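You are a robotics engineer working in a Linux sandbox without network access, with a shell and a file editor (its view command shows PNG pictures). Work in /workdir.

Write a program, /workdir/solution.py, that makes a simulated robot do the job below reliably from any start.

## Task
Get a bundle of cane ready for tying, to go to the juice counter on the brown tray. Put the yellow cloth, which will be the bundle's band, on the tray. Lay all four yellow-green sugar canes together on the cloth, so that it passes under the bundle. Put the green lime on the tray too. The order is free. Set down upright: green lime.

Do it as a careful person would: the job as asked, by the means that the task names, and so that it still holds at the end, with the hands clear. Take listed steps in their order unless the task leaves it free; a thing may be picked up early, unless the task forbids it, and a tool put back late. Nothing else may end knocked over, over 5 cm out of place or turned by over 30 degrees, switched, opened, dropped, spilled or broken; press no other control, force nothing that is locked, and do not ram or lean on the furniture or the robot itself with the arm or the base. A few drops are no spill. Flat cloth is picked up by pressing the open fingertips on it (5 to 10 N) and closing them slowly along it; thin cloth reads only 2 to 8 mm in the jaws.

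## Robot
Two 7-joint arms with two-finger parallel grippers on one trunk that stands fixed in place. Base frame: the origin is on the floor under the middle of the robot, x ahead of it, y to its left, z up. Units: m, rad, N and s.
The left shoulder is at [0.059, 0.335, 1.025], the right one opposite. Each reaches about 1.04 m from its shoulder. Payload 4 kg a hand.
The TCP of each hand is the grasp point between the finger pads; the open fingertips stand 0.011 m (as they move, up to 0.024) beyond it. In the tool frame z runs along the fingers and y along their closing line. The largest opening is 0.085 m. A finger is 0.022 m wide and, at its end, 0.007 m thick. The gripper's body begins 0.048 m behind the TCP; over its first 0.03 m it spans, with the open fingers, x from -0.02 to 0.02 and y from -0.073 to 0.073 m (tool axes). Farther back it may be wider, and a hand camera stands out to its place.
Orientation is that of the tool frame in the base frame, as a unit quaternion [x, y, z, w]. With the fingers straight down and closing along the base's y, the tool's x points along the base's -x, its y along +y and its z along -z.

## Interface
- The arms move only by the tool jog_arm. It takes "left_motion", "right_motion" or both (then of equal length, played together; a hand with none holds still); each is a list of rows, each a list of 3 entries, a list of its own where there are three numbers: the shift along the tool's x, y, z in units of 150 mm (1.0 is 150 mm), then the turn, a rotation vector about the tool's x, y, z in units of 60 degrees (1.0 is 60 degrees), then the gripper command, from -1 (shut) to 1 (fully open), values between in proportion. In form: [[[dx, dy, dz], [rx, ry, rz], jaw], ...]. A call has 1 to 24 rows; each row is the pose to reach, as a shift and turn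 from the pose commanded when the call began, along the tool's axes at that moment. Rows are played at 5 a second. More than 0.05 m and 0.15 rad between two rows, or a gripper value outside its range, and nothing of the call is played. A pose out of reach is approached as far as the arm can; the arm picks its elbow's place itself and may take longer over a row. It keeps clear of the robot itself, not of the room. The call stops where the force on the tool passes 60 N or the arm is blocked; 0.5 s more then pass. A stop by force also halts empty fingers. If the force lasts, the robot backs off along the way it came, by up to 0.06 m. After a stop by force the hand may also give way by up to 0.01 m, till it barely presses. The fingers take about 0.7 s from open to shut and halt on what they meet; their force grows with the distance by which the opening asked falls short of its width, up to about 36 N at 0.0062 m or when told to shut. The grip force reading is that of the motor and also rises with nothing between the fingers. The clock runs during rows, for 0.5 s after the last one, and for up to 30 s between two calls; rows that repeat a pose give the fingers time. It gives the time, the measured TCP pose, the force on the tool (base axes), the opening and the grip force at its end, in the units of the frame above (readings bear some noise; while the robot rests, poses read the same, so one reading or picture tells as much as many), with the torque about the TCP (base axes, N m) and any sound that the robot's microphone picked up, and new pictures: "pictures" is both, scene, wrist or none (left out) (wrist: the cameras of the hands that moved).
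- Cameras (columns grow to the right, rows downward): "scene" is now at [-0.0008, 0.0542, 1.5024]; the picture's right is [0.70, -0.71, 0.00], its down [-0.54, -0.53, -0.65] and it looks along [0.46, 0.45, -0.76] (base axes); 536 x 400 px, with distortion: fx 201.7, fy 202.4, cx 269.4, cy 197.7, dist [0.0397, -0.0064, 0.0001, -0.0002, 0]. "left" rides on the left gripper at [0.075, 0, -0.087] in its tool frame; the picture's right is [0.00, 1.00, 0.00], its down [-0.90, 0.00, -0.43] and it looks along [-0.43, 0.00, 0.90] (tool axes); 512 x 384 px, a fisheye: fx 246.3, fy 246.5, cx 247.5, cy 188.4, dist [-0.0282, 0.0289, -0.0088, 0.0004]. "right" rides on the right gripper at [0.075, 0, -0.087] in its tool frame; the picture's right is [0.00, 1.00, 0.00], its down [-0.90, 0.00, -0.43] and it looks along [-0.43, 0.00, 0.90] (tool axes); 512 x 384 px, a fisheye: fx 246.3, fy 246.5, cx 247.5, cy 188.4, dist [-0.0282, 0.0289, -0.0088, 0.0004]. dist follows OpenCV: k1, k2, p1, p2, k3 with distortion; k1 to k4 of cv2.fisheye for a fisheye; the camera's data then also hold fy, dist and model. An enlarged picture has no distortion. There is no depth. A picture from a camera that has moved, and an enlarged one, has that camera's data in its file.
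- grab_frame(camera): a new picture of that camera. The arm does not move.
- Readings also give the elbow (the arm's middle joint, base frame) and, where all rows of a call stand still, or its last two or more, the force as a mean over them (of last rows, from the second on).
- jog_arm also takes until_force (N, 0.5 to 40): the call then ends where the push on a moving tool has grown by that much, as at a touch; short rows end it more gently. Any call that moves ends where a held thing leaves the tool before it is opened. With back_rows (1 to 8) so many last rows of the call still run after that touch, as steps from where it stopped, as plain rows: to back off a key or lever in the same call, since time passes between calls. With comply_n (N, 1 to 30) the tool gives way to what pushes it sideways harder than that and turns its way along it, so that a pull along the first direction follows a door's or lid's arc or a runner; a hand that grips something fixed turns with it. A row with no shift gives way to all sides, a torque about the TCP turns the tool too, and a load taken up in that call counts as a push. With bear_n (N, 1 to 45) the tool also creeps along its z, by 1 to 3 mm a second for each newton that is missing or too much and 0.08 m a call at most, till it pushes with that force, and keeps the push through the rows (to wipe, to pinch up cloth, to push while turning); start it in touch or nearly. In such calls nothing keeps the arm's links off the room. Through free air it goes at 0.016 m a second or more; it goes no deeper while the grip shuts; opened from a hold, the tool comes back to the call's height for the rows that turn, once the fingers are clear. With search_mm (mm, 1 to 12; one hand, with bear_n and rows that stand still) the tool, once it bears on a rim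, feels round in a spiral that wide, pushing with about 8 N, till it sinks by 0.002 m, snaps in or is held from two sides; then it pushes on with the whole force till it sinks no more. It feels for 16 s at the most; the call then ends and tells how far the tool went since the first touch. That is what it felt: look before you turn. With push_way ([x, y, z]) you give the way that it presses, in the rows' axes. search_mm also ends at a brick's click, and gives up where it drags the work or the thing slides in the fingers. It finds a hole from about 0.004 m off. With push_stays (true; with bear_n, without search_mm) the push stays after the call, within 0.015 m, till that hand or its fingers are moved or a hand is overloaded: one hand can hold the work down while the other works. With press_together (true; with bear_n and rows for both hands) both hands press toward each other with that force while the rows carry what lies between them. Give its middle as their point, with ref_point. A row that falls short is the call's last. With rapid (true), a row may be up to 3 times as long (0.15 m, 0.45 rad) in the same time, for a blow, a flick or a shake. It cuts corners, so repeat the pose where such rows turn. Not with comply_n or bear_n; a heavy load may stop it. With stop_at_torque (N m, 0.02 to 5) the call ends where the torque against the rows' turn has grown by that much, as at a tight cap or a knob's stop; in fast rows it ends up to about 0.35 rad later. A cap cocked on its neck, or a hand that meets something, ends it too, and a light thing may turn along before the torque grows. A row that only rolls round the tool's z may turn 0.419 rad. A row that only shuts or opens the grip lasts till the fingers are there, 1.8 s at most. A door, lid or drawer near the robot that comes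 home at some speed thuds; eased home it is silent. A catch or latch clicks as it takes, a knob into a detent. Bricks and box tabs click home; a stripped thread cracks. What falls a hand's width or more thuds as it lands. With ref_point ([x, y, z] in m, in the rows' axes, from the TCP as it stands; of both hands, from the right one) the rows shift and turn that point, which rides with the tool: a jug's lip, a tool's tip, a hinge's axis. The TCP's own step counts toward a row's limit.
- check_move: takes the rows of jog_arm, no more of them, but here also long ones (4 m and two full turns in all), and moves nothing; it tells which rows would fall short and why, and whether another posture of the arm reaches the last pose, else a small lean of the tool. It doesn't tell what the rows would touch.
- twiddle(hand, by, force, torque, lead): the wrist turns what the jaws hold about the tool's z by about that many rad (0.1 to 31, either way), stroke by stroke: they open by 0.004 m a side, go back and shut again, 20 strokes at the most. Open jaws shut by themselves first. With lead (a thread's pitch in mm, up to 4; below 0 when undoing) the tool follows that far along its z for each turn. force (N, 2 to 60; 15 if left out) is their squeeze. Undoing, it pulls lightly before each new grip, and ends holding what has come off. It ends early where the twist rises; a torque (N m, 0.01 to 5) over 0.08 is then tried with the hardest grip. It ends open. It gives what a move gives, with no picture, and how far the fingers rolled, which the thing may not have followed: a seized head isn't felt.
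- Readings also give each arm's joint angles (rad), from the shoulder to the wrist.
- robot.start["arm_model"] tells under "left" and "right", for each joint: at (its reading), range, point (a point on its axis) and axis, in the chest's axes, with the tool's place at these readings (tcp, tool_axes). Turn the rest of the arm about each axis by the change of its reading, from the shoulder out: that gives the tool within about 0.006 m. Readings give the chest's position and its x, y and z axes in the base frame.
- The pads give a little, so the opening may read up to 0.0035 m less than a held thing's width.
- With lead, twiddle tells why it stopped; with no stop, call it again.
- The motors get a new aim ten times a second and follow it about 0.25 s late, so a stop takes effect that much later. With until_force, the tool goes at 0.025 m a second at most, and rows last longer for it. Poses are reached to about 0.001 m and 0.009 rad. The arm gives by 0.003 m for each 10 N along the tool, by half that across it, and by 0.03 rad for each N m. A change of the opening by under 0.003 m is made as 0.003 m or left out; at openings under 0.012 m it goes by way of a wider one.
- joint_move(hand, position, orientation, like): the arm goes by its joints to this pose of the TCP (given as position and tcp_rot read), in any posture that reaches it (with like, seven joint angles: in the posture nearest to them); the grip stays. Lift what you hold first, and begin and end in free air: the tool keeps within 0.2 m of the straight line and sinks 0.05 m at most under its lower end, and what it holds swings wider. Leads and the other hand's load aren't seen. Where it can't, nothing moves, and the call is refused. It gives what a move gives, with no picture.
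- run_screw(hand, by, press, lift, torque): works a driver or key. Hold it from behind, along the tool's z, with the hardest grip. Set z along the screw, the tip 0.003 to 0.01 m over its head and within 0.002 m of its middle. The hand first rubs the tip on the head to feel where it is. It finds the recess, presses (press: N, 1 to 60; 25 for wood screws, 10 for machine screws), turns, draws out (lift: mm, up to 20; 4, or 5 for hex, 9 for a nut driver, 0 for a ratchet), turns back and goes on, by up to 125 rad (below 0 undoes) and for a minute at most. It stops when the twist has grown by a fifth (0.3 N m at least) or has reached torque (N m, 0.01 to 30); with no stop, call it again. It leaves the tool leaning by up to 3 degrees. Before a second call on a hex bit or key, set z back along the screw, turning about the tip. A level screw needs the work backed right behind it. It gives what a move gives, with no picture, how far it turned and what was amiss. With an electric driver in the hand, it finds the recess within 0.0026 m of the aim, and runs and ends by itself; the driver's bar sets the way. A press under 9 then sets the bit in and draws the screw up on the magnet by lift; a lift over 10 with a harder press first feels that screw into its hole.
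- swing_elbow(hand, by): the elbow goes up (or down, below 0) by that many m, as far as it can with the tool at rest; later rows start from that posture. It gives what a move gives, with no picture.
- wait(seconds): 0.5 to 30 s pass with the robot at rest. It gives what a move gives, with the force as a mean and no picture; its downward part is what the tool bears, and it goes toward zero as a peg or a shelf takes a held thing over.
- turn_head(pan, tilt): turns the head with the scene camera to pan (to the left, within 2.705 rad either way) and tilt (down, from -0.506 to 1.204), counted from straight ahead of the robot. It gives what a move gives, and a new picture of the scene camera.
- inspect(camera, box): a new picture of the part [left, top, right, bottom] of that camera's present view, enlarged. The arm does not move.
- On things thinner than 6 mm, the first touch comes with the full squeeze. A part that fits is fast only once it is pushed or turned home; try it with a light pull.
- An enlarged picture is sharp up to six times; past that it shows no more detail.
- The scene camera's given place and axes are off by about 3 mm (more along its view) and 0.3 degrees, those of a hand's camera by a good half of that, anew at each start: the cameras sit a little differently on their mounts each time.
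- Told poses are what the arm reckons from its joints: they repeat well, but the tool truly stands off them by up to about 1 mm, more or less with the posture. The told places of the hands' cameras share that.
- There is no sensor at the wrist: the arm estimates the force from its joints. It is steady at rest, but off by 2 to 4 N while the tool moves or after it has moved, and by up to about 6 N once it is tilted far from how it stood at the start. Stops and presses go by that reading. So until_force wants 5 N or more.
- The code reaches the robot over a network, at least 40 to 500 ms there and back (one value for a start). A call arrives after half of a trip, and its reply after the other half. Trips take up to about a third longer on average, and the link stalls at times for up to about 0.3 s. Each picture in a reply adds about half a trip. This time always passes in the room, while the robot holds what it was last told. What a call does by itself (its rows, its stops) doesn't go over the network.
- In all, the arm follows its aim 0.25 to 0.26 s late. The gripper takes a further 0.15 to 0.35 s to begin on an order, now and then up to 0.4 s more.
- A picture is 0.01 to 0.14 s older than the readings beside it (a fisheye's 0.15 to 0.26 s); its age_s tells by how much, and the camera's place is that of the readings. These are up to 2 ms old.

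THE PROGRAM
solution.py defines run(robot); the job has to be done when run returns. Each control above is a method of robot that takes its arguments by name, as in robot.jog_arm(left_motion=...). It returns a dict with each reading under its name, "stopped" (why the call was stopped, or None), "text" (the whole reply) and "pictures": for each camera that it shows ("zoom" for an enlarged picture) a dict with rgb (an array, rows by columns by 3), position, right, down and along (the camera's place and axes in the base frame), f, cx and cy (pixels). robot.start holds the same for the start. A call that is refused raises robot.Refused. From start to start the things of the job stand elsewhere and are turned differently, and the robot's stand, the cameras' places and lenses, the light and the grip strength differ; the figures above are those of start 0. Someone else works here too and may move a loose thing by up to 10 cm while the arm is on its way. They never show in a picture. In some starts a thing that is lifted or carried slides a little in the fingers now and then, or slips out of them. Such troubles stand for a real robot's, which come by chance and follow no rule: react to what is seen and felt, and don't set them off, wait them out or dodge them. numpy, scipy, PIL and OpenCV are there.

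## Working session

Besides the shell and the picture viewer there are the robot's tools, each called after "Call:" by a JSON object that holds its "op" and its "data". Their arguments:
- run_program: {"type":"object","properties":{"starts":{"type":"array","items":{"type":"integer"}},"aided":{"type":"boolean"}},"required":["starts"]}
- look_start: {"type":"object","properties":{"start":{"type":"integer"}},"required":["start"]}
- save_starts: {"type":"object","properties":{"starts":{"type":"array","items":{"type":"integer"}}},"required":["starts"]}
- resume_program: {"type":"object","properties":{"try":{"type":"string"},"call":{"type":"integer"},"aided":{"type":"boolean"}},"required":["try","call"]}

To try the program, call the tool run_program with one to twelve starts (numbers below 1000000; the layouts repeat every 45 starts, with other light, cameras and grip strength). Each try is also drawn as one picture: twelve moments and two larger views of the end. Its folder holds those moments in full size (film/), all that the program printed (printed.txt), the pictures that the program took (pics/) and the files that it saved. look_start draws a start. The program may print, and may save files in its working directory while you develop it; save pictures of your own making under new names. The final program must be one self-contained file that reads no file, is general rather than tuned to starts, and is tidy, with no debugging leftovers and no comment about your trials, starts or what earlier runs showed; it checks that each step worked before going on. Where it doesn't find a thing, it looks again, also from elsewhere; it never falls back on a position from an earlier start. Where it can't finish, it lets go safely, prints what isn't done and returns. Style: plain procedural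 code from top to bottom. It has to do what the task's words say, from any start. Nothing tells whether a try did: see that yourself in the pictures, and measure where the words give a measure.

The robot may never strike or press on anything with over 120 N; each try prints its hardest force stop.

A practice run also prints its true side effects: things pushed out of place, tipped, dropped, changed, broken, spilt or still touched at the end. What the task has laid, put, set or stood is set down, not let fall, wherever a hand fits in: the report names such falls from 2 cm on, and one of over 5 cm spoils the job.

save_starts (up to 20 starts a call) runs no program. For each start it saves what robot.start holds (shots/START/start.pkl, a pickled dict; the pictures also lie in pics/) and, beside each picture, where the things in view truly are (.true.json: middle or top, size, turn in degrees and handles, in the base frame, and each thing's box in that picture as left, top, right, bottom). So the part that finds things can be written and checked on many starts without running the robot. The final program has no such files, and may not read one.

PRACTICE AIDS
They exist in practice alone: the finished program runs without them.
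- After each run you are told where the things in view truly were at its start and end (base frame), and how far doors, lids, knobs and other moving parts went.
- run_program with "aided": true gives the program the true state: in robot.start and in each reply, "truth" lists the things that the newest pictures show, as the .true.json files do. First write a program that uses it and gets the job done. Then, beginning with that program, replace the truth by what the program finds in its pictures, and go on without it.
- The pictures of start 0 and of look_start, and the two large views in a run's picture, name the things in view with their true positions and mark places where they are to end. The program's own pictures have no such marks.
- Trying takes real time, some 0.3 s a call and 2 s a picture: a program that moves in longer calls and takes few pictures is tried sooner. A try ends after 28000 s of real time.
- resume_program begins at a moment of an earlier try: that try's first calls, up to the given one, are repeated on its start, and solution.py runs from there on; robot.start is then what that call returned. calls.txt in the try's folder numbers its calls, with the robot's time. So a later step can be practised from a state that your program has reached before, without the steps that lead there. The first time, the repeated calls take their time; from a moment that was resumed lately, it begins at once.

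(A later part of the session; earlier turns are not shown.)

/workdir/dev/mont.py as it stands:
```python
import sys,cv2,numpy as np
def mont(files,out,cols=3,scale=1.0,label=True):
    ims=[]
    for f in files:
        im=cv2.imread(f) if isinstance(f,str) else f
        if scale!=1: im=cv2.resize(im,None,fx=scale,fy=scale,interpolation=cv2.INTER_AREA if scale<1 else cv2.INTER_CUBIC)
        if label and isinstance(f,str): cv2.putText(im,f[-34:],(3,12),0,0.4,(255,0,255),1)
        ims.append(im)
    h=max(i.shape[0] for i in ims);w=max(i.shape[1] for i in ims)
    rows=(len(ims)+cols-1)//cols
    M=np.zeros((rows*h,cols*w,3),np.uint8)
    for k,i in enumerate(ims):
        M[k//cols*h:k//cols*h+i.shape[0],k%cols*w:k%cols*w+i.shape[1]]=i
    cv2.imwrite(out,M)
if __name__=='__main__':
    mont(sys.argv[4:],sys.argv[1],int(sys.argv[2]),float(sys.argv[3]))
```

Call:
{"op": "resume_program", "data": {"try": "runs/005_start3", "call": 13, "aided": true}}

```text
start 3: the program ran to its end; ended at 57 s after 8 calls; force stops 0; side effects: none; picture: runs/006_start3/film.png
truly, at the start (base frame, m): yellow wiping cloth middle [0.697, -0.002, 0.901], its own corners [[0.586, 0.112, 0.901], [0.581, -0.106, 0.902], [0.801, -0.112, 0.901], [0.806, 0.106, 0.902]], 100% lying open; tray1 top [0.71, 0.34, 0.904], turned 180.0 degrees; sugar cane middle [0.8, -0.16, 0.914], turned -90.0 degrees; sugar cane middle [0.8, -0.225, 0.914], turned -90.0 degrees; sugar cane middle [0.8, -0.29, 0.914], turned -90.0 degrees; sugar cane middle [0.8, -0.35, 0.914], turned -90.0 degrees; green lime middle [0.95, 0.126, 0.926], turned 107.0 degrees; serving tray middle [0.71, 0.34, 0.909], turned 180.0 degrees
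truly, at the end (base frame, m): yellow wiping cloth middle [0.703, 0.29, 0.907], its own corners [[0.648, 0.395, 0.905], [0.584, 0.195, 0.906], [0.803, 0.179, 0.905], [0.749, 0.326, 0.905]], 92% lying open; tray1 top [0.71, 0.34, 0.904], turned 180.0 degrees; sugar cane middle [0.8, -0.16, 0.914], turned -90.0 degrees; sugar cane middle [0.8, -0.225, 0.914], turned -90.0 degrees; sugar cane middle [0.8, -0.29, 0.914], turned -90.0 degrees; sugar cane middle [0.8, -0.35, 0.914], turned -90.0 degrees; green lime middle [0.95, 0.126, 0.926], turned 107.0 degrees; serving tray middle [0.71, 0.34, 0.909], turned 180.0 degrees; kitchen scale tare button middle [0.919, 0.265, 0.919], slid to -0.0 (shut 0.0, open 0.002); vegetable bench top drawer middle [0.716, 0.35, 0.717], slid to 0.0 (shut 0.0, open 0.432); kitchen scale middle [1.005, 0.32, 0.909], turned -90.0 degrees; spray bottle trigger middle [1.045, 0.086, 1.125], turned to -0.0 degrees (shut 0.0, open 20.0)
truly, parts that move: vegetable bench top drawer slides from 0 (shut) to 432 (open) mm: 0 at the start, 0 to 0 on the way, 0 at the end; spray bottle trigger turns from 0 (shut) to 20 (open) degrees: -0 at the start, -0 to -0 on the way, -0 at the end; salad spinner crank turns from 0 (shut) to 360 (open) degrees: 0 at the start, 0 to 0 on the way, 0 at the end; kitchen scale tare button slides from 0 (shut) to 2 (open) mm: -0 at the start, -0 to -0 on the way, -0 at the end; salad spinner lid turns from 0 (shut) to 85 (open) degrees: -0 at the start, -0 to -0 on the way, -0 at the end; salad spinner basket turns from 0 (shut) to 360 (open) degrees: 0 at the start, 0 to 0 on the way, 0 at the end
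stopped stopped in row 4 (left hand): the force on the tool changed by as much as was asked; the commanded pose now lies on the row's line, as far along as the tool got
touch t 48.8 left [0.6907 0.3253 0.931 ] z [ 0.18 -0.   -0.98] x [0.98 0.   0.18] F [0.2, -1.0, 1.0] open 0.0 gf 15.7 q [-0.007, 0.728, -0.024, 1.18, 0.019, 1.058, -0.019] el [0.34, 0.3371, 1.3391] stopped in row 4 (left hand): the force on the tool changed by as much as was asked; the commanded pose now lies on the row's line, as far along as the tool got
drag [0.706, 0.364, 0.907] [[0.676, 0.43, 0.905], [0.584, 0.273, 0.906], [0.802, 0.252, 0.905], [0.753, 0.396, 0.905]] 0.926 0.89 [0.71, 0.34, 0.909]
[0.6906, 0.2866, 0.931] [-0.4, -0.6, 3.0]
drag [0.704, 0.328, 0.907] [[0.666, 0.415, 0.905], [0.585, 0.233, 0.906], [0.805, 0.218, 0.905], [0.749, 0.365, 0.905]] 0.925 0.91 [0.71, 0.34, 0.909]
[0.6915, 0.2491, 0.9308] [0.1, 1.4, 6.1]
drag [0.703, 0.291, 0.907] [[0.648, 0.395, 0.905], [0.584, 0.195, 0.906], [0.803, 0.18, 0.905], [0.749, 0.326, 0.905]] 0.922 0.92 [0.71, 0.34, 0.909]
[0.6906, 0.2112, 0.9309] [-0.7, 0.1, 5.9]
up [0.703, 0.29, 0.907] [[0.648, 0.395, 0.905], [0.584, 0.195, 0.906], [0.803, 0.179, 0.905], [0.749, 0.326, 0.905]] 0.922 0.92 [0.71, 0.34, 0.909]
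```

```bash
cd /workdir; d=$(ls -d runs/*|tail -1); cut -c1-260 $d/printed.txt;  python3 dev/mont.py /tmp/a.png 4 0.7 $(ls $d/pics/*left.png | tail -4)
```

```text
stopped stopped in row 4 (left hand): the force on the tool changed by as much as was asked; the commanded pose now lies on the row's line, as far along as the tool got
touch t 48.8 left [0.6907 0.3253 0.931 ] z [ 0.18 -0.   -0.98] x [0.98 0.   0.18] F [0.2, -1.0, 1.0] open 0.0 gf 15.7 q [-0.007, 0.728, -0.024, 1.18, 0.019, 1.058, -0.019] el [0.34, 0.3371, 1.3391] stopped in row 4 (left hand): the force on the tool changed by
drag [0.706, 0.364, 0.907] [[0.676, 0.43, 0.905], [0.584, 0.273, 0.906], [0.802, 0.252, 0.905], [0.753, 0.396, 0.905]] 0.926 0.89 [0.71, 0.34, 0.909]
[0.6906, 0.2866, 0.931] [-0.4, -0.6, 3.0]
drag [0.704, 0.328, 0.907] [[0.666, 0.415, 0.905], [0.585, 0.233, 0.906], [0.805, 0.218, 0.905], [0.749, 0.365, 0.905]] 0.925 0.91 [0.71, 0.34, 0.909]
[0.6915, 0.2491, 0.9308] [0.1, 1.4, 6.1]
drag [0.703, 0.291, 0.907] [[0.648, 0.395, 0.905], [0.584, 0.195, 0.906], [0.803, 0.18, 0.905], [0.749, 0.326, 0.905]] 0.922 0.92 [0.71, 0.34, 0.909]
[0.6906, 0.2112, 0.9309] [-0.7, 0.1, 5.9]
up [0.703, 0.29, 0.907] [[0.648, 0.395, 0.905], [0.584, 0.195, 0.906], [0.803, 0.179, 0.905], [0.749, 0.326, 0.905]] 0.922 0.92 [0.71, 0.34, 0.909]
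```

View /tmp/a.png

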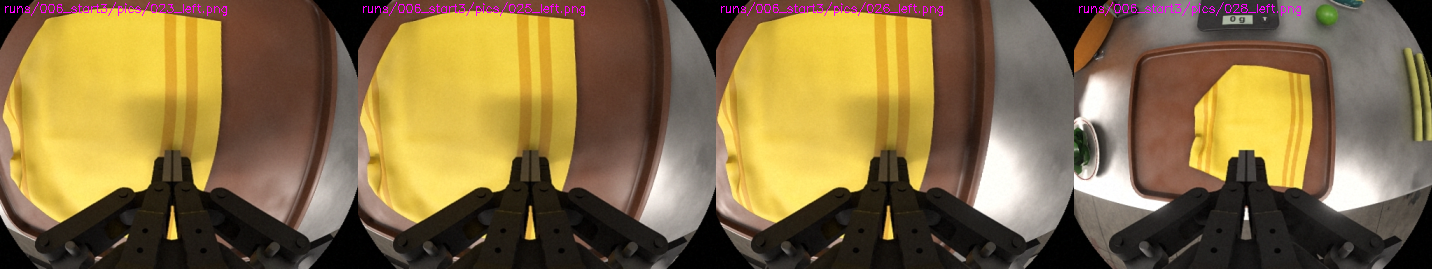

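```bash
cd /workdir; ls -l --time-style=full-iso runs/*/printed.txt runs/*/solution.py dev/*.py | awk '{print $7,$9}' | sort; ls -ld --time-style=full-iso runs/* shots/0 shots/19 shots/29| awk '{print $7,$9}'; cat runs/006_start3/calls.txt | tail -9; ls -l --time-style=full-iso runs/006_start3/pics | tail -4
```

```text
07:37:22.234978679 dev/tab.py
07:37:22.370514794 dev/mont.py
07:38:45.654982198 dev/lib.py
07:38:45.659563887 dev/e1.py
07:41:01.109117678 runs/004_start3/solution.py
07:43:15.698993588 runs/004_start3/printed.txt
07:44:09.368491741 dev/e2.py
07:46:35.011517173 runs/005_start3/solution.py
07:52:04.775015903 runs/005_start3/printed.txt
07:53:12.743431163 dev/e3.py
07:55:37.686271894 runs/006_start3/solution.py
08:03:08.471043897 runs/006_start3/printed.txt
07:25:33.206948774 runs/002_start1
07:43:39.814994605 runs/004_start3
07:52:35.291017190 runs/005_start3
08:03:37.219045109 runs/006_start3
07:03:28.310892892 shots/0
07:23:38.830943949 shots/19
07:37:04.706977940 shots/29
13 44.5 s jog_arm
14 46.6 s jog_arm
15 47.4 s jog_arm
16 48.8 s jog_arm
17 50.7 s jog_arm
18 52.7 s jog_arm
19 54.7 s jog_arm
20 55.4 s jog_arm
21 57.0 s jog_arm
-rw-r--r-- 1 agent agent    270 1970-01-01 00:00:00.000000000 +0000 028_left.json
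-rw-r--r-- 1 agent agent 301168 1970-01-01 00:00:00.000000000 +0000 028_left.png
-rw-r--r-- 1 agent agent    275 1970-01-01 00:00:00.000000000 +0000 028_scene.json
-rw-r--r-- 1 agent agent 277844 1970-01-01 00:00:00.000000000 +0000 028_scene.png
```

```bash
cd /workdir; cat > dev/lib.py <<'E'
import numpy as np, cv2
from scipy.spatial.transform import Rotation as Rot
UP=np.array([0,0,1.0])
S={'jaw':{'left':0.085,'right':0.085}}
def note(r):
    if 'left_position' in r: S['r']=r
    return r
def pose(h):
    r=S['r']; return np.array(r[h+'_position'],float), Rot.from_quat(r[h+'_tcp_rot']).as_matrix()
def frame(yaw,tilt):
    return Rot.from_euler('ZY',[yaw,-tilt]).as_matrix()@np.diag([1.0,-1.0,-1.0])
SIGN={'left':1,'right':-1}
def expand(h,path):
    p0,R0=pose(h); q7=S['r'][h+'_joint angles'][6]; out=[]
    for wp in path:
        p,R,w=np.array(wp[0],float),wp[1],wp[2]; step=wp[3] if len(wp)>3 else 0.045
        if R is None: R=R0
        if w is not None: S['jaw'][h]=w
        q=Rot.from_matrix(R0.T@R).as_quat(); tw=2*np.arctan2(q[2],q[3])
        tw=min((tw+k*2*np.pi for k in (-1,0,1)),key=lambda t:abs(q7+SIGN[h]*t)+0.5*abs(t))
        sw=(Rot.from_matrix(R0.T@R)*Rot.from_rotvec([0,0,-tw])).as_rotvec()
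        n=int(max(1,np.ceil(np.linalg.norm(p-p0)/step),np.ceil(np.hypot(np.linalg.norm(sw),tw)/0.14)))
        out+=[(p0+(p-p0)*k/n,R0@(Rot.from_rotvec(sw*k/n)*Rot.from_rotvec([0,0,tw*k/n])).as_matrix(),S['jaw'][h]) for k in range(1,n+1)]
        p0,R0,q7=p,R,q7+SIGN[h]*tw
    return out
def go(robot,pics='none',hold=None,**kw):
    paths={h:expand(h,kw.pop(h)) for h in ('left','right') if h in kw}
    n=max(map(len,paths.values()))+((1 if pics=='none' else 2) if hold is None else hold)
    for h in paths: paths[h]+=[paths[h][-1]]*(n-len(paths[h]))
    base={h:pose(h) for h in paths}
    for i in range(0,n,24):
        rows={h+'_motion':[[(base[h][1].T@(p-base[h][0])/0.15).tolist(),(Rot.from_matrix(base[h][1].T@R).as_rotvec()/np.radians(60)).tolist(),float(np.clip(w/0.0425-1,-1,1))] for p,R,w in paths[h][i:i+24]] for h in paths}
        r=note(robot.jog_arm(**rows,pictures=pics if i+24>=n else 'none',**kw))
        if r['stopped']: print('stopped',r['stopped'][:110]); break
        base={h:paths[h][min(i+23,n-1)][:2] for h in paths}
    return r
def show(h,tag=''):
    r=S['r']; p,R=pose(h)
    print(tag,'t',r['t'],h,p.round(4),'F',r[h+'_ft_force'],'open',r[h+'_opening'],'q',np.round(r[h+'_joint angles'],1))
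def truth(r,name): return [t for t in r.get('truth',[]) if name in t['name']]
def cl(r,tag):
    t=truth(r,'cloth')
    if t: print(tag,r['t'],t[0]['centre'],[c[:2] for c in t[0]['own_corners']],t[0]['top_z'],t[0]['lies_open'])
def ext(w): return np.interp(w,[0,0.03,0.05,0.07,0.085],[0.0237,0.023,0.0205,0.016,0.011])
def tcp(tip,R,w):
    "TCP whose lowest fingertip edge is at tip"
    return np.array(tip,float)-R[:,2]*ext(w)+R[:,0]*0.011*np.sign(R[2,0])
E
cat > dev/e4.py <<'E'
def run(robot):
    note(robot.start); h='left'
    var={0.3636:'A',0.3551:'G',0.3449:'H'}[robot.start['left_position'][0]]
    c=np.array([0.647,-0.002,0]); T=np.array([0.66,0.34,0]); Z=lambda z:np.array([0,0,z])
    U,V=np.eye(3)[:2]
    if var=='A': R=frame(0,0.2); g=c+0.085*V; w=0.04
    else: R=frame(0.0,0.2); g=c+0.083*V-0.088*U; w=0.04
    r=go(robot,left=[(tcp(g+Z(1.0),R,w),R,w),(tcp(g+Z(0.912),R,w),R,w)],right=[([0.35,-0.5,1.2],frame(-0.4,0.4),None)]); show(h); show('right')
    r=go(robot,left=[(tcp(g+Z(0.89),R,w),R,w,0.005)],until_force=5,hold=0); show(h,'touch')
    p=pose(h)[0]
    r=go(robot,left=[(p,R,x) for x in (0.03,0.02,0.01,0)],bear_n=7,hold=0); show(h,'pinch')
    P=lambda x,R=R:tcp(x,R,0)
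    if var=='A':
        r=go(robot,left=[(P(g+Z(0.985)),R,0,0.03),(P(g+0.12*V+Z(0.985)),R,0,0.03)],pics='wrist'); cl(r,'a')
        r=go(robot,left=[(P(T-0.04*V+Z(0.985)),R,0,0.03),(P(T+0.1*V+Z(0.912)),R,0,0.03)],pics='wrist'); cl(r,'b')
    elif var=='G':
        R2=frame(-0.7,0.2); R3=frame(-1.4,0.2)
        r=go(robot,left=[(P(g+Z(0.935)),R,0,0.02),(P(T-0.09*U+0.05*V+Z(0.93),R2),R2,0,0.03)],pics='wrist'); cl(r,'a')
        r=go(robot,left=[(P(T+0.1*U+0.05*V+Z(0.912),R3),R3,0,0.03)],pics='wrist'); cl(r,'b')
    else:
        R2=frame(-0.7,0.2)
        r=go(robot,left=[(P(g+Z(0.935)),R,0,0.02),(P(T-0.1*V+Z(0.93),R2),R2,0,0.03)],pics='wrist'); cl(r,'a')
        r=go(robot,left=[(P(T+0.11*V+Z(0.912),R2),R2,0,0.03)],pics='wrist'); cl(r,'b')
    show(h)
    p,R=pose(h)
    r=go(robot,left=[(p,R,0.05),(p+0.03*UP,R,0.05),([0.6,0.32,1.1],frame(0,0.44),0.085)],pics='wrist'); cl(r,'end')
E
cat dev/lib.py dev/e4.py > solution.py; python3 -c "import solution"
```

```text
(no output)
```

Call:
{"op": "run_program", "data": {"starts": [4,6,9], "aided": true}}

```text
start 4: the program ran to its end; ended at 24 s after 7 calls; force stops 0; side effects: none; picture: runs/007_start4/film.png
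truly, at the start (base frame, m): yellow wiping cloth middle [0.647, -0.002, 0.901], its own corners [[0.536, 0.112, 0.901], [0.531, -0.106, 0.902], [0.751, -0.112, 0.901], [0.756, 0.106, 0.902]], 100% lying open; tray1 top [0.623, 0.347, 0.904], turned -90.0 degrees; sugar cane middle [0.75, -0.16, 0.914], turned -90.0 degrees; sugar cane middle [0.75, -0.225, 0.914], turned -90.0 degrees; sugar cane middle [0.75, -0.29, 0.914], turned -90.0 degrees; sugar cane middle [0.75, -0.35, 0.914], turned -90.0 degrees; green lime middle [0.898, 0.088, 0.926], turned -49.0 degrees
truly, at the end (base frame, m): yellow wiping cloth middle [0.665, 0.357, 0.908], its own corners [[0.661, 0.395, 0.905], [0.558, 0.254, 0.906], [0.778, 0.262, 0.905], [0.654, 0.416, 0.905]], 77% lying open; tray1 top [0.623, 0.347, 0.904], turned -90.0 degrees; sugar cane middle [0.75, -0.16, 0.914], turned -90.0 degrees; sugar cane middle [0.75, -0.225, 0.914], turned -90.0 degrees; sugar cane middle [0.75, -0.29, 0.914], turned -90.0 degrees; sugar cane middle [0.75, -0.35, 0.914], turned -90.0 degrees; green lime middle [0.898, 0.088, 0.926], turned -49.0 degrees; serving tray middle [0.623, 0.347, 0.909], turned -90.0 degrees; kitchen scale tare button middle [0.869, 0.265, 0.919], slid to -0.0 (shut 0.0, open 0.002); vegetable bench top drawer middle [0.666, 0.35, 0.717], slid to 0.0 (shut 0.0, open 0.432); kitchen scale middle [0.955, 0.32, 0.909], turned -90.0 degrees; washed lettuce middle [0.595, 0.73, 0.93], turned -109.0 degrees
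truly, parts that move: spray bottle trigger turns from 0 (shut) to 20 (open) degrees: -0 at the start, -0 to -0 on the way, -0 at the end; vegetable bench top drawer slides from 0 (shut) to 432 (open) mm: 0 at the start, 0 to 0 on the way, 0 at the end; kitchen scale tare button slides from 0 (shut) to 2 (open) mm: -0 at the start, -0 to -0 on the way, -0 at the end; salad spinner crank turns from 0 (shut) to 360 (open) degrees: 0 at the start, 0 to 0 on the way, 0 at the end
 t 6.7 left [0.6527 0.0836 0.9355] F [-1.1, -0.6, -0.3] open 0.04 q [ 0.7  0.8  0.6  1.1 -0.4  1.1 -0.2]
 t 6.7 right [ 0.3504 -0.4999  1.1998] F [0.2, 1.3, -0.6] open 0.0851 q [-0.3 -0.2  0.2  1.6  0.   1.3  0.1]
stopped stopped in row 4 (left hand): the force on the tool changed by as much as was asked; the commanded pose now li
touch t 8.1 left [0.6534 0.0837 0.9254] F [-1.4, -0.7, 1.4] open 0.04 q [ 0.7  0.8  0.6  1.2 -0.4  1.1 -0.1]
pinch t 15.0 left [0.6551 0.0842 0.9267] F [-1.3, 0.9, 6.9] open 0.002 q [ 0.7  0.8  0.6  1.2 -0.4  1.1 -0.2]
a 17.6 [0.652, 0.15, 0.924] [[0.648, 0.195], [0.535, 0.069], [0.754, 0.051], [0.661, 0.22]] 0.993 0.67
b 20.5 [0.665, 0.357, 0.908] [[0.661, 0.395], [0.558, 0.254], [0.778, 0.262], [0.653, 0.416]] 0.927 0.75
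 t 20.5 left [0.6657 0.4403 0.9379] F [-2.5, 0.6, -0.3] open 0.002 q [ 0.1  0.7  0.6  1.3 -0.5  1.1  0.5]
end 23.7 [0.665, 0.357, 0.908] [[0.661, 0.395], [0.558, 0.254], [0.778, 0.262], [0.654, 0.416]] 0.926 0.77

start 6: the program ran to its end; ended at 20 s after 7 calls; force stops 0; side effects: none; picture: runs/007_start6/film.png
truly, at the start (base frame, m): yellow wiping cloth middle [0.647, -0.002, 0.901], its own corners [[0.536, 0.112, 0.901], [0.531, -0.106, 0.902], [0.751, -0.112, 0.901], [0.756, 0.106, 0.902]], 100% lying open; tray1 top [0.654, 0.361, 0.904], turned -173.0 degrees; sugar cane middle [0.75, -0.16, 0.914], turned -90.0 degrees; sugar cane middle [0.75, -0.225, 0.914], turned -90.0 degrees; sugar cane middle [0.75, -0.29, 0.914], turned -90.0 degrees; sugar cane middle [0.75, -0.35, 0.914], turned -90.0 degrees; green lime middle [0.872, -0.075, 0.926], turned -132.0 degrees
truly, at the end (base frame, m): yellow wiping cloth middle [0.692, 0.304, 0.906], its own corners [[0.76, 0.414, 0.905], [0.594, 0.42, 0.906], [0.585, 0.2, 0.905], [0.729, 0.204, 0.905]], 89% lying open; tray1 top [0.654, 0.361, 0.904], turned -173.0 degrees; sugar cane middle [0.75, -0.16, 0.914], turned -90.0 degrees; sugar cane middle [0.75, -0.225, 0.914], turned -90.0 degrees; sugar cane middle [0.75, -0.29, 0.914], turned -90.0 degrees; sugar cane middle [0.75, -0.35, 0.914], turned -90.0 degrees; green lime middle [0.872, -0.075, 0.926], turned -132.0 degrees; serving tray middle [0.654, 0.361, 0.909], turned -173.0 degrees; kitchen scale tare button middle [0.869, 0.265, 0.919], slid to -0.0 (shut 0.0, open 0.002); kitchen scale middle [0.955, 0.32, 0.909], turned -90.0 degrees; vegetable bench top drawer middle [0.666, 0.35, 0.717], slid to 0.0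 (shut 0.0, open 0.432); salad spinner crank middle [0.945, 0.617, 0.938], turned to 0.0 degrees (shut 0.0, open 360.0); washed lettuce middle [0.595, 0.73, 0.93], turned -109.0 degrees; side plate middle [0.595, 0.73, 0.91], turned 27.0 degrees; spray bottle middle [0.995, 0.05, 1.035], turned -90.0 degrees
truly, parts that move: vegetable bench top drawer slides from 0 (shut) to 432 (open) mm: 0 at the start, 0 to 0 on the way, 0 at the end; salad spinner crank turns from 0 (shut) to 360 (open) degrees: 0 at the start, 0 to 0 on the way, 0 at the end; kitchen scale tare button slides from 0 (shut) to 2 (open) mm: -0 at the start, -0 to -0 on the way, -0 at the end; spray bottle trigger turns from 0 (shut) to 20 (open) degrees: -0 at the start, -0 to -0 on the way, -0 at the end
 t 6.7 left [0.5651 0.0813 0.9357] F [1.6, 1.7, 1.9] open 0.0403 q [ 0.7  0.6  0.3  1.5 -0.1  0.9 -0.4]
 t 6.7 right [ 0.3501 -0.5001  1.2002] F [1.4, 0.5, -2.7] open 0.0851 q [-0.2 -0.2  0.3  1.6  0.   1.3  0.1]
stopped stopped in row 4 (left hand): the force on the tool changed by as much as was asked; the commanded pose now li
touch t 8.3 left [0.5664 0.0807 0.9257] F [-0.3, 0.9, 2.6] open 0.0403 q [ 0.7  0.6  0.3  1.5 -0.1  0.9 -0.4]
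pinch t 10.9 left [0.567  0.0812 0.9272] F [-0.6, 2.3, 6.9] open 0.0023 q [ 0.7  0.6  0.3  1.5 -0.1  0.9 -0.4]
a 14.6 [0.594, 0.283, 0.91] [[0.555, 0.408], [0.45, 0.282], [0.605, 0.146], [0.691, 0.254]] 0.943 0.84
b 17.4 [0.691, 0.304, 0.907] [[0.759, 0.412], [0.595, 0.42], [0.585, 0.2], [0.728, 0.205]] 0.929 0.86
 t 17.4 left [0.7609 0.384  0.9384] F [1.1, 1.6, 0.4] open 0.0023 q [-0.2  1.2 -0.1  0.2 -0.1  1.7  1.5]
end 20.0 [0.692, 0.304, 0.906] [[0.76, 0.414], [0.594, 0.42], [0.585, 0.2], [0.729, 0.204]] 0.919 0.89

start 9: the program ran to its end; ended at 33 s after 7 calls; force stops 0; side effects: none; picture: runs/007_start9/film.png
truly, at the start (base frame, m): yellow wiping cloth middle [0.647, -0.002, 0.901], its own corners [[0.536, 0.112, 0.901], [0.531, -0.106, 0.902], [0.751, -0.112, 0.901], [0.756, 0.106, 0.902]], 100% lying open; tray1 top [0.66, 0.34, 0.904], turned 180.0 degrees; sugar cane middle [0.75, -0.16, 0.914], turned -90.0 degrees; sugar cane middle [0.75, -0.225, 0.914], turned -90.0 degrees; sugar cane middle [0.75, -0.29, 0.914], turned -90.0 degrees; sugar cane middle [0.75, -0.35, 0.914], turned -90.0 degrees; green lime middle [0.822, 0.054, 0.926], turned -57.0 degrees
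truly, at the end (base frame, m): yellow wiping cloth middle [0.676, 0.339, 0.907], its own corners [[0.649, 0.473, 0.905], [0.526, 0.344, 0.906], [0.685, 0.192, 0.905], [0.753, 0.294, 0.905]], 86% lying open; tray1 top [0.66, 0.34, 0.904], turned 180.0 degrees; sugar cane middle [0.75, -0.16, 0.914], turned -90.0 degrees; sugar cane middle [0.75, -0.225, 0.914], turned -90.0 degrees; sugar cane middle [0.75, -0.29, 0.914], turned -90.0 degrees; sugar cane middle [0.75, -0.35, 0.914], turned -90.0 degrees; green lime middle [0.822, 0.054, 0.926], turned -57.0 degrees; serving tray middle [0.66, 0.34, 0.909], turned 180.0 degrees; kitchen scale tare button middle [0.869, 0.265, 0.919], slid to -0.0 (shut 0.0, open 0.002); vegetable bench top drawer middle [0.666, 0.35, 0.717], slid to 0.0 (shut 0.0, open 0.432); kitchen scale middle [0.955, 0.32, 0.909], turned -90.0 degrees; washed lettuce middle [0.595, 0.73, 0.93], turned -109.0 degrees
truly, parts that move: vegetable bench top drawer slides from 0 (shut) to 432 (open) mm: 0 at the start, 0 to 0 on the way, 0 at the end; kitchen scale tare button slides from 0 (shut) to 2 (open) mm: -0 at the start, -0 to -0 on the way, -0 at the end; spray bottle trigger turns from 0 (shut) to 20 (open) degrees: -0 at the start, -0 to -0 on the way, -0 at the end; salad spinner crank turns from 0 (shut) to 360 (open) degrees: 0 at the start, 0 to 0 on the way, 0 at the end
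 t 6.7 left [0.5656 0.0818 0.9356] F [0.6, -1.1, -1.5] open 0.0405 q [ 0.8  0.6  0.4  1.5 -0.2  0.9 -0.3]
 t 6.7 right [ 0.3511 -0.4999  1.2   ] F [-0.7, 0.8, -0.4] open 0.0851 q [-0.1 -0.3  0.4  1.6  0.1  1.3  0. ]
stopped stopped in row 4 (left hand): the force on the tool changed by as much as was asked; the commanded pose now li
touch t 8.1 left [0.5665 0.0807 0.9253] F [0.5, -3.5, 1.3] open 0.0405 q [ 0.8  0.6  0.4  1.5 -0.2  0.9 -0.3]
pinch t 23.8 left [0.568  0.081  0.9263] F [2.3, -1.7, 8.5] open 0.0025 q [ 0.8  0.6  0.4  1.5 -0.2  0.9 -0.3]
a 26.6 [0.662, 0.133, 0.911] [[0.644, 0.259], [0.516, 0.155], [0.648, -0.011], [0.777, 0.139]] 0.942 0.83
b 29.2 [0.675, 0.339, 0.907] [[0.646, 0.471], [0.526, 0.343], [0.685, 0.192], [0.753, 0.294]] 0.93 0.86
 t 29.2 left [0.6647 0.4463 0.9373] F [2.5, -1.2, 0.9] open 0.0025 q [-0.2  0.7  0.1  1.2 -0.3  1.2  1.1]
end 32.6 [0.676, 0.339, 0.907] [[0.649, 0.473], [0.526, 0.344], [0.685, 0.192], [0.753, 0.294]] 0.931 0.86
```

```bash
cd /workdir; ls -l --time-style=full-iso runs/*/printed.txt runs/*/solution.py | awk '{print $7,$9}' | sort | tail -6; for d in $(ls -d runs/*|tail -3); do cut -c1-200 $d/printed.txt; done;  python3 dev/mont.py /tmp/a.png 3 0.7 $(for d in $(ls -d runs/*|tail -3); do ls $d/pics/*left.png | tail -3; done)
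```

```text
08:12:12.427412018 runs/007_start9/solution.py
08:12:12.505386174 runs/007_start6/solution.py
08:12:12.574771573 runs/007_start4/solution.py
08:15:01.855073986 runs/007_start6/printed.txt
08:15:27.043075049 runs/007_start4/printed.txt
08:17:05.775079213 runs/007_start9/printed.txt
 t 6.7 left [0.6527 0.0836 0.9355] F [-1.1, -0.6, -0.3] open 0.04 q [ 0.7  0.8  0.6  1.1 -0.4  1.1 -0.2]
 t 6.7 right [ 0.3504 -0.4999  1.1998] F [0.2, 1.3, -0.6] open 0.0851 q [-0.3 -0.2  0.2  1.6  0.   1.3  0.1]
stopped stopped in row 4 (left hand): the force on the tool changed by as much as was asked; the commanded pose now li
touch t 8.1 left [0.6534 0.0837 0.9254] F [-1.4, -0.7, 1.4] open 0.04 q [ 0.7  0.8  0.6  1.2 -0.4  1.1 -0.1]
pinch t 15.0 left [0.6551 0.0842 0.9267] F [-1.3, 0.9, 6.9] open 0.002 q [ 0.7  0.8  0.6  1.2 -0.4  1.1 -0.2]
a 17.6 [0.652, 0.15, 0.924] [[0.648, 0.195], [0.535, 0.069], [0.754, 0.051], [0.661, 0.22]] 0.993 0.67
b 20.5 [0.665, 0.357, 0.908] [[0.661, 0.395], [0.558, 0.254], [0.778, 0.262], [0.653, 0.416]] 0.927 0.75
 t 20.5 left [0.6657 0.4403 0.9379] F [-2.5, 0.6, -0.3] open 0.002 q [ 0.1  0.7  0.6  1.3 -0.5  1.1  0.5]
end 23.7 [0.665, 0.357, 0.908] [[0.661, 0.395], [0.558, 0.254], [0.778, 0.262], [0.654, 0.416]] 0.926 0.77
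 t 6.7 left [0.5651 0.0813 0.9357] F [1.6, 1.7, 1.9] open 0.0403 q [ 0.7  0.6  0.3  1.5 -0.1  0.9 -0.4]
 t 6.7 right [ 0.3501 -0.5001  1.2002] F [1.4, 0.5, -2.7] open 0.0851 q [-0.2 -0.2  0.3  1.6  0.   1.3  0.1]
stopped stopped in row 4 (left hand): the force on the tool changed by as much as was asked; the commanded pose now li
touch t 8.3 left [0.5664 0.0807 0.9257] F [-0.3, 0.9, 2.6] open 0.0403 q [ 0.7  0.6  0.3  1.5 -0.1  0.9 -0.4]
pinch t 10.9 left [0.567  0.0812 0.9272] F [-0.6, 2.3, 6.9] open 0.0023 q [ 0.7  0.6  0.3  1.5 -0.1  0.9 -0.4]
a 14.6 [0.594, 0.283, 0.91] [[0.555, 0.408], [0.45, 0.282], [0.605, 0.146], [0.691, 0.254]] 0.943 0.84
b 17.4 [0.691, 0.304, 0.907] [[0.759, 0.412], [0.595, 0.42], [0.585, 0.2], [0.728, 0.205]] 0.929 0.86
 t 17.4 left [0.7609 0.384  0.9384] F [1.1, 1.6, 0.4] open 0.0023 q [-0.2  1.2 -0.1  0.2 -0.1  1.7  1.5]
end 20.0 [0.692, 0.304, 0.906] [[0.76, 0.414], [0.594, 0.42], [0.585, 0.2], [0.729, 0.204]] 0.919 0.89
 t 6.7 left [0.5656 0.0818 0.9356] F [0.6, -1.1, -1.5] open 0.0405 q [ 0.8  0.6  0.4  1.5 -0.2  0.9 -0.3]
 t 6.7 right [ 0.3511 -0.4999  1.2   ] F [-0.7, 0.8, -0.4] open 0.0851 q [-0.1 -0.3  0.4  1.6  0.1  1.3  0. ]
stopped stopped in row 4 (left hand): the force on the tool changed by as much as was asked; the commanded pose now li
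touch t 8.1 left [0.5665 0.0807 0.9253] F [0.5, -3.5, 1.3] open 0.0405 q [ 0.8  0.6  0.4  1.5 -0.2  0.9 -0.3]
pinch t 23.8 left [0.568  0.081  0.9263] F [2.3, -1.7, 8.5] open 0.0025 q [ 0.8  0.6  0.4  1.5 -0.2  0.9 -0.3]
a 26.6 [0.662, 0.133, 0.911] [[0.644, 0.259], [0.516, 0.155], [0.648, -0.011], [0.777, 0.139]] 0.942 0.83
b 29.2 [0.675, 0.339, 0.907] [[0.646, 0.471], [0.526, 0.343], [0.685, 0.192], [0.753, 0.294]] 0.93 0.86
 t 29.2 left [0.6647 0.4463 0.9373] F [2.5, -1.2, 0.9] open 0.0025 q [-0.2  0.7  0.1  1.2 -0.3  1.2  1.1]
end 32.6 [0.676, 0.339, 0.907] [[0.649, 0.473], [0.526, 0.344], [0.685, 0.192], [0.753, 0.294]] 0.931 0.86
```

View /tmp/a.png

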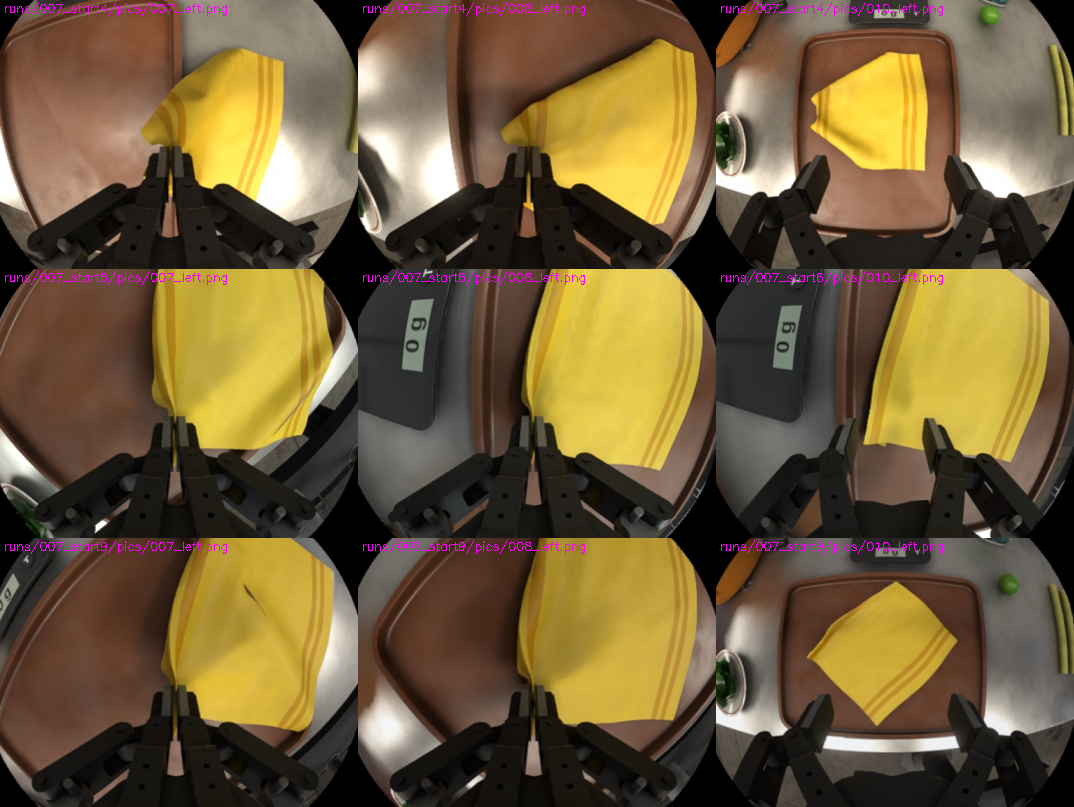

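```bash
cd /workdir; cat >> dev/lib.py <<'E'
SH={'left':np.array([0.059,0.335,1.025]),'right':np.array([0.059,-0.335,1.025])}
def unit(a): return np.array([np.cos(a),np.sin(a),0.0])
def ang(v): return float(np.arctan2(v[1],v[0]))
def wrap(a,p=2*np.pi): return (a+p/2)%p-p/2
def at(p,z): return np.array([p[0],p[1],z])
def span(h,p,R): return np.linalg.norm(p-0.309*R[:,2]-SH[h])
def tilt_for(h,pts,yaw,lo=0.15):
    for t in np.arange(lo,1.2,0.02):
        R=frame(yaw,t)
        if all(span(h,p-0.015*R[:,2],R)<0.71 for p in pts): return t
    return 1.3
def tip_tcp(tip,R,w):
    p=np.array(tip,float)-R[:,2]*ext(w); p[2]+=0.011*abs(R[2,0])+(w/2+0.007)*abs(R[2,1]); return p
def leaned(h,tip,R,w=0):
    ax=np.cross(unit(ang(tip-SH[h])),UP)
    for t in np.arange(0,1.2,0.02):
        Q=Rot.from_rotvec(ax*t).as_matrix()@R
        if span(h,tip_tcp(tip,Q,w),Q)<0.715: break
    return tip_tcp(tip,Q,w),Q
def view(h,target,yaw,tilt,d=0.28):
    for t in np.arange(tilt,1.3,0.03):
        R=frame(yaw,t); p=target-d*(R@[-0.43,0,0.9])-R@[0.075,0,-0.087]
        if span(h,p,R)<0.71: break
    return p,R
def park(h):
    s=SIGN[h]; return (np.array([0.30,0.40*s,1.2]),frame(0.2*s,0.3),None)
OTHER={'left':'right','right':'left'}
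def approach(robot,h,path,pics='wrist'):
    o=OTHER[h]; kw={h:path}
    if np.linalg.norm(pose(o)[0]-park(o)[0])>0.03 or pose(o)[1][0,0]<0:
        kw[o]=[park(o)]; kw[h]=[(*pose(h),None)]*4+path
    return go(robot,pics=pics,**kw)
E
cat > dev/e5.py <<'E'
K={}
def upd(r):
    for n in ('cloth','lime','serving'):
        t=truth(r,n)
        if t: K[n]=t[0]
    return r
def canes(r): return [(t['centre'],t['yaw'],t['tilt']) for t in truth(r,'cane')]
def fetch(robot,h,c,yaw,tilt,w,shut,depth,dst,yaw2,rel,name):
    R=frame(yaw,tilt); p=c-R[:,2]*(ext(rel)-depth)
    r=approach(robot,h,[(*view(h,c,yaw,tilt),w)])
    r=go(robot,**{h:[(p+UP*0.05,R,w)]},pics='wrist')
    r=go(robot,**{h:[(p+UP*0.032,R,w),(p,R,w,0.01)]},until_force=7,hold=0)
    r=go(robot,**{h:[(p,R,shut)]}); show(h,'grip')
    R2=frame(yaw2,tilt); q=dst-R2[:,2]*(ext(rel)-depth)
    r=go(robot,**{h:[(at(p,p[2]+0.04),R,None,0.02),(at(q,p[2]+0.04),R2,None,0.035)]},pics='wrist'); show(h,'over'); print('   ',[ (t['centre'],t['yaw'],t['tilt']) for t in truth(r,name)],'want',dst.round(3))
    r=go(robot,**{h:[(q+UP*0.012,R2,None)]},hold=0)
    r=go(robot,**{h:[(q-UP*0.005,R2,None,0.005)]},until_force=5,hold=0); print('   down',(pose(h)[0]-q).round(4),r[h+'_ft_force'])
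    p,R=pose(h)
    r=go(robot,**{h:[(p,R,rel),(p,R,rel),(p+UP*0.05,R,rel,0.02)]},pics='wrist');print('   ',r['t'],[ (t['centre'],t['yaw'],t['tilt']) for t in truth(r,name)])
    return upd(r)
def run(robot):
    upd(note(robot.start)); h='left'
    var={0.3621:(1,0.04),0.4321:(1,0.08),0.3636:(-1,0.05),0.459:(1,0.06),0.356:(1,0.12),0.4522:(-1,0.09)}[robot.start['left_position'][0]]; print('variant',var)
    cs=canes(robot.start); c=np.array(K['cloth']['centre']); home=at(c,0.9)
    yaw=ang(c-SH[h])
    r=upd(approach(robot,h,[(*view(h,home+unit(yaw)*0.08,yaw,0.6,0.48),0.04)],pics='both'))
    r=upd(robot.grab_frame(camera='left'))
    T=np.array(K['serving']['centre']); rad=ang(T-SH[h]); ty=np.radians(K['serving']['yaw'])
    a=rad+wrap(ty-rad,np.pi/2); A,B=unit(a),unit(a+np.pi/2); longb=abs(wrap(a-ty,np.pi))>0.8
    longb=not longb if 0 else longb
    print('tray',T,K['serving']['yaw'],'a',a,'short along a',longb)
    goal=at(T-B*0.06 if longb else T+A*0.04,0.904)
    cor=sorted(map(np.array,K['cloth']['own_corners']),key=lambda x:np.linalg.norm(x-T))[:2]; cor.sort(key=lambda x:x@A*var[0]); k=cor[0]
    dg=ang(k-c); g=at(k-unit(dg)*0.03,0.902); y0=yaw+wrap(dg+np.pi/2-yaw,np.pi); w=0.03
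    R=frame(y0,tilt_for(h,[g+UP*0.03],y0))
    r=go(robot,left=[(tip_tcp(g+UP*0.06,R,w),R,w)],pics='wrist')
    r=go(robot,left=[(tip_tcp(g+UP*0.012,R,w),R,w)])
    r=go(robot,left=[(tip_tcp(g-UP*0.012,R,w),R,w,0.005)],until_force=5,hold=0); show(h,'touch')
    p=pose(h)[0]
    r=go(robot,left=[(p,R,x) for x in (0.02,0.01,0)],bear_n=7,hold=0); show(h,'pinch')
    end=at((T-B*0.03 if longb else goal)+B*0.125,0.912); y1=a
    def wp(f,z):
        x=at(g+(end-g)*f,z); return (*leaned(h,x,frame(y0+(y1-y0)*min(1,f*1.3),0.15)),0,0.025)
    r=go(robot,left=[wp(0,0.902+var[1]),wp(0.3,0.902+var[1])],pics='wrist'); cl(r,'a')
    r=go(robot,left=[wp(0.65,0.93),wp(1,0.912)]); show(h,'end')
    p,R=pose(h)
    r=upd(go(robot,left=[(p,R,0.04),(p,R,0.04),(p+0.04*UP,R,0.04),(*view(h,at(T,0.9),a,0.44,0.33),0.085)],pics='wrist')); cl(r,'dragged')
    c=np.array(K['cloth']['centre']); oc=np.array(K['cloth']['own_corners'])
    cy=np.angle(np.sum(((oc[:,0]-c[0])+1j*(oc[:,1]-c[1]))**4))/4+np.pi/4
    turn=wrap(a-cy,np.pi/2); y0=rad-turn/2; y1=rad+turn/2; print('turn',turn)
    t=max(tilt_for(h,[c+UP*0.03],y0),tilt_for(h,[goal+UP*0.03],y1)); R=frame(y0,t); w=0.085
    r=go(robot,left=[(tip_tcp(at(c,0.92),R,w),R,w)])
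    r=go(robot,left=[(tip_tcp(at(c,0.895),R,w),R,w,0.005)],until_force=5,hold=0); show(h,'touch')
    z=pose(h)[0][2]; R1=frame(y1,t)
    path=[(at(tip_tcp(c+(goal-c)*f,frame(y0+turn*f,t),w),z),frame(y0+turn*f,t),w) for f in np.linspace(0.1,1,10)]
    r=go(robot,left=path,bear_n=5,hold=0); show(h,'turned')
    p,R=pose(h)
    r=upd(go(robot,left=[(p+0.04*UP,R,w),(*view(h,at(T,0.9),a,0.44,0.33),0.085)],pics='wrist')); cl(r,'turned'); print(K['serving'])
    # lime
    L=np.array(K['lime']['centre']); spot=at(T+B*0.125+A*(0.06 if np.linalg.norm((T-SH[h])[:2])<0.7 else -0.06) if longb else T-A*0.14+B*0.05,0.93)
    if tilt_for(h,[L+UP*0.04],ang(L-SH[h]))>0.95:
        o='right'; d=at(home,0.926); y=ang(L-SH[o]); y2=ang(d-SH[o])
        fetch(robot,o,L,y,max(tilt_for(o,[L+UP*0.04],y,0.4),tilt_for(o,[d+UP*0.04],y2)),0.07,0.03,0.013,d,y2,0.066,'lime'); L=np.array(K['lime']['centre'])
    y=ang(L-SH[h]); y2=ang(spot-SH[h])
    fetch(robot,h,L,y,max(tilt_for(h,[L+UP*0.04],y,0.3),tilt_for(h,[spot+UP*0.04],y2)),0.07,0.03,0.013,spot,y2,0.066,'lime')
    cs.sort(key=lambda x:np.linalg.norm(np.array(x[0])-T))
    for i,(c,cy,_) in enumerate(cs):
        c=np.array(c); y=a+wrap(np.radians(cy)+np.pi/2-a,np.pi)
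        slot=at(goal+B*0.042*(1.5-i),0.9205)
        def dep(t): return (0.0143-0.003-0.011*np.sin(t))/np.cos(t)
        if tilt_for(h,[c+UP*0.04],y)>0.56:
            o='right'; d=at(home,0.9143); t=tilt_for(o,[c+UP*0.05,d+UP*0.04],y)
            r=fetch(robot,o,c,y,t,0.052,0,dep(t),d,y,0.045,'cane')
            c=min((np.array(x[0]) for x in canes(r)),key=lambda x:np.linalg.norm(x-d),default=d)
        t=max(tilt_for(h,[c+UP*0.05],y),tilt_for(h,[slot+UP*0.04],a))
        r=fetch(robot,h,c,y,t,0.052,0,dep(t),slot,a,0.035,'cane')
    r=upd(go(robot,left=[(*view(h,goal,a,0.44,0.3),0)],pics='wrist')); print('laid',canes(r)); cl(r,'laid')
    for s,e in ((-1,0.062+0.007),(1,0.0585+0.007-0.003)):
        x=goal+B*s*0.095; R=frame(a,tilt_for(h,[x+UP*0.07],a))
        r=go(robot,left=[(tip_tcp(at(x,0.96),R,0),R,0),(tip_tcp(at(x,0.910),R,0),R,0,0.02)])
        r=go(robot,left=[(tip_tcp(at(goal+B*s*e,0.910),R,0),R,0,0.005)],until_force=15,hold=0); show(h,'pushed')
        p=pose(h)[0]
        r=go(robot,left=[(p+B*s*0.01,R,0),(p+B*s*0.01+UP*0.05,R,0),(*view(h,goal,a,0.44,0.3),0)],pics='wrist'); print('pushed',canes(r)); cl(r,'pushed')
    go(robot,left=[park(h)],pics='scene')
E
cat dev/lib.py dev/e5.py > solution.py; python3 -c "import solution"; grep -A3 -h '"serving tray"' /dev/null; python3 - <<'E'
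import pickle
for s in (0,3,4,8,15,28): print(s,pickle.load(open(f'/workdir/shots/{s}/start.pkl','rb'))['left_position'])
E
```

```text
0 [0.3621, 0.5073, 1.1665]
3 [0.4321, 0.1572, 1.1354]
4 [0.3636, 0.0955, 1.1784]
8 [0.459, 0.0151, 1.1462]
15 [0.356, 0.1219, 1.1493]
28 [0.4522, 0.0818, 1.1085]
```

```bash
cd /workdir; sed -i 's/longb=abs(wrap(a-ty,np.pi))>0.8/longb=abs(wrap(a-ty,np.pi))<0.8/; /longb=not longb/d' dev/e5.py; cat dev/lib.py dev/e5.py > solution.py; cat > dev/mock0.py <<'E'
import pickle,json,sys,numpy as np
from scipy.spatial.transform import Rotation as Rot
sys.path.insert(0,'/workdir')
import solution as s
class M:
    def __init__(m,n):
        m.start=pickle.load(open(f'/workdir/shots/{n}/start.pkl','rb'))
        m.tr=json.load(open(f'/workdir/shots/{n}/pics/000_scene.true.json'))['things']
        if not any('serving' in t['name'] for t in m.tr):
            m.tr.append({'name':'serving tray','centre':[0.92,0.06,0.909],'yaw':-45} if n==8 else {'name':'serving tray','centre':[0.623,0.347,0.909],'yaw':-90})
        m.start['truth']=m.tr; m.r=dict(m.start); m.worst=0
    def grab_frame(m,camera): return {'truth':m.tr}
    def jog_arm(m,pictures=None,**kw):
        r=dict(m.r)
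        for h in ('left','right'):
            rows=kw.get(h+'_motion')
            if rows is None: continue
            assert 1<=len(rows)<=24
            p0=np.array(r[h+'_position']);R0=Rot.from_quat(r[h+'_tcp_rot']); pp,RR=p0,R0
            for d,t,j in rows:
                p=p0+R0.apply(np.array(d)*0.15);R=R0*Rot.from_rotvec(np.array(t)*np.pi/3)
                assert np.linalg.norm(p-pp)<=0.05 and (RR.inv()*R).magnitude()<=0.15,(np.linalg.norm(p-pp),(RR.inv()*R).magnitude())
                pp,RR=p,R; sp=s.span(h,p,R.as_matrix())
                if sp>0.73 or sp<0.27: print('  SPAN',h,round(sp,3),p.round(2))
            r[h+'_position']=p.tolist(); r[h+'_tcp_rot']=R.as_quat().tolist(); r[h+'_joint angles']=[0]*7
        r['t']=round(r['t']+0.2*len(rows or kw['left_motion'])+0.8,1); m.r=r; return r
for n in (0,3,4,8,15,28):
    s.K.clear(); print('=====',n); m=M(n); s.run(m); print('TIME',m.r['t'])
E
python3 dev/mock0.py | grep -E "SPAN|====|TIME|tray|Error"
```

```text
===== 0
tray [0.226 0.707 0.909] -135.0 a 0.7853981633974485 short along a True
{'name': 'serving tray', 'centre': [0.226, 0.707, 0.909], 'size': [0.3, 0.4, 0.018], 'yaw': -135.0, 'tilt': 0, 'foot_top_z': [0.9, 0.918], 'box': [132, 152, 247, 207]}
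TIME 146.6
===== 3
tray [0.71  0.34  0.909] 180.0 a 7.806255641895632e-17 short along a True
{'name': 'serving tray', 'centre': [0.71, 0.34, 0.909], 'size': [0.3, 0.4, 0.018], 'yaw': 180.0, 'tilt': 0, 'foot_top_z': [0.9, 0.918], 'box': [115, 172, 257, 240]}
TIME 216.4
===== 4
tray [0.623 0.347 0.909] -90 a 8.673617379884035e-17 short along a False
{'name': 'serving tray', 'centre': [0.623, 0.347, 0.909], 'yaw': -90}
TIME 216.8
===== 8
tray [0.92  0.06  0.909] -45 a -0.7853981633974483 short along a True
{'name': 'serving tray', 'centre': [0.92, 0.06, 0.909], 'yaw': -45}Traceback (most recent call last):
  File "/workdir/dev/mock0.py", line 28, in <module>
    s.K.clear(); print('=====',n); m=M(n); s.run(m); print('TIME',m.r['t'])
                                           ~~~~~^^^
  File "/workdir/solution.py", line 143, in run
    fetch(robot,h,L,y,max(tilt_for(h,[L+UP*0.04],y,0.3),tilt_for(h,[spot+UP*0.04],y2)),0.07,0.03,0.013,spot,y2,0.066,'lime')
    ~~~~~^^^^^^^^^^^^^^^^^^^^^^^^^^^^^^^^^^^^^^^^^^^^^^^^^^^^^^^^^^^^^^^^^^^^^^^^^^^^^^^^^^^^^^^^^^^^^^^^^^^^^^^^^^^^^^^^^^^
  File "/workdir/solution.py", line 89, in fetch
    r=approach(robot,h,[(*view(h,c,yaw,tilt),w)])
                          ~~~~^^^^^^^^^^^^^^
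  File "/workdir/solution.py", line 71, in view
    return p,R
           ^
UnboundLocalError: cannot access local variable 'p' where it is not associated with a value
```

```bash
cd /workdir; sed -i "s/0.066,'lime'); L=np.array(K\['lime'\]\['centre'\])/0.066,'lime'); L=np.array(K['lime']['centre']); L=L if np.linalg.norm(L-d)<0.15 else d/" dev/e5.py; cat dev/lib.py dev/e5.py > solution.py; python3 dev/mock0.py | grep -E "SPAN|====|TIME|Error"
```

```text
===== 0
TIME 146.6
===== 3
TIME 216.4
===== 4
TIME 216.8
===== 8
TIME 238.6
===== 15
TIME 216.0
===== 28
TIME 216.6
```

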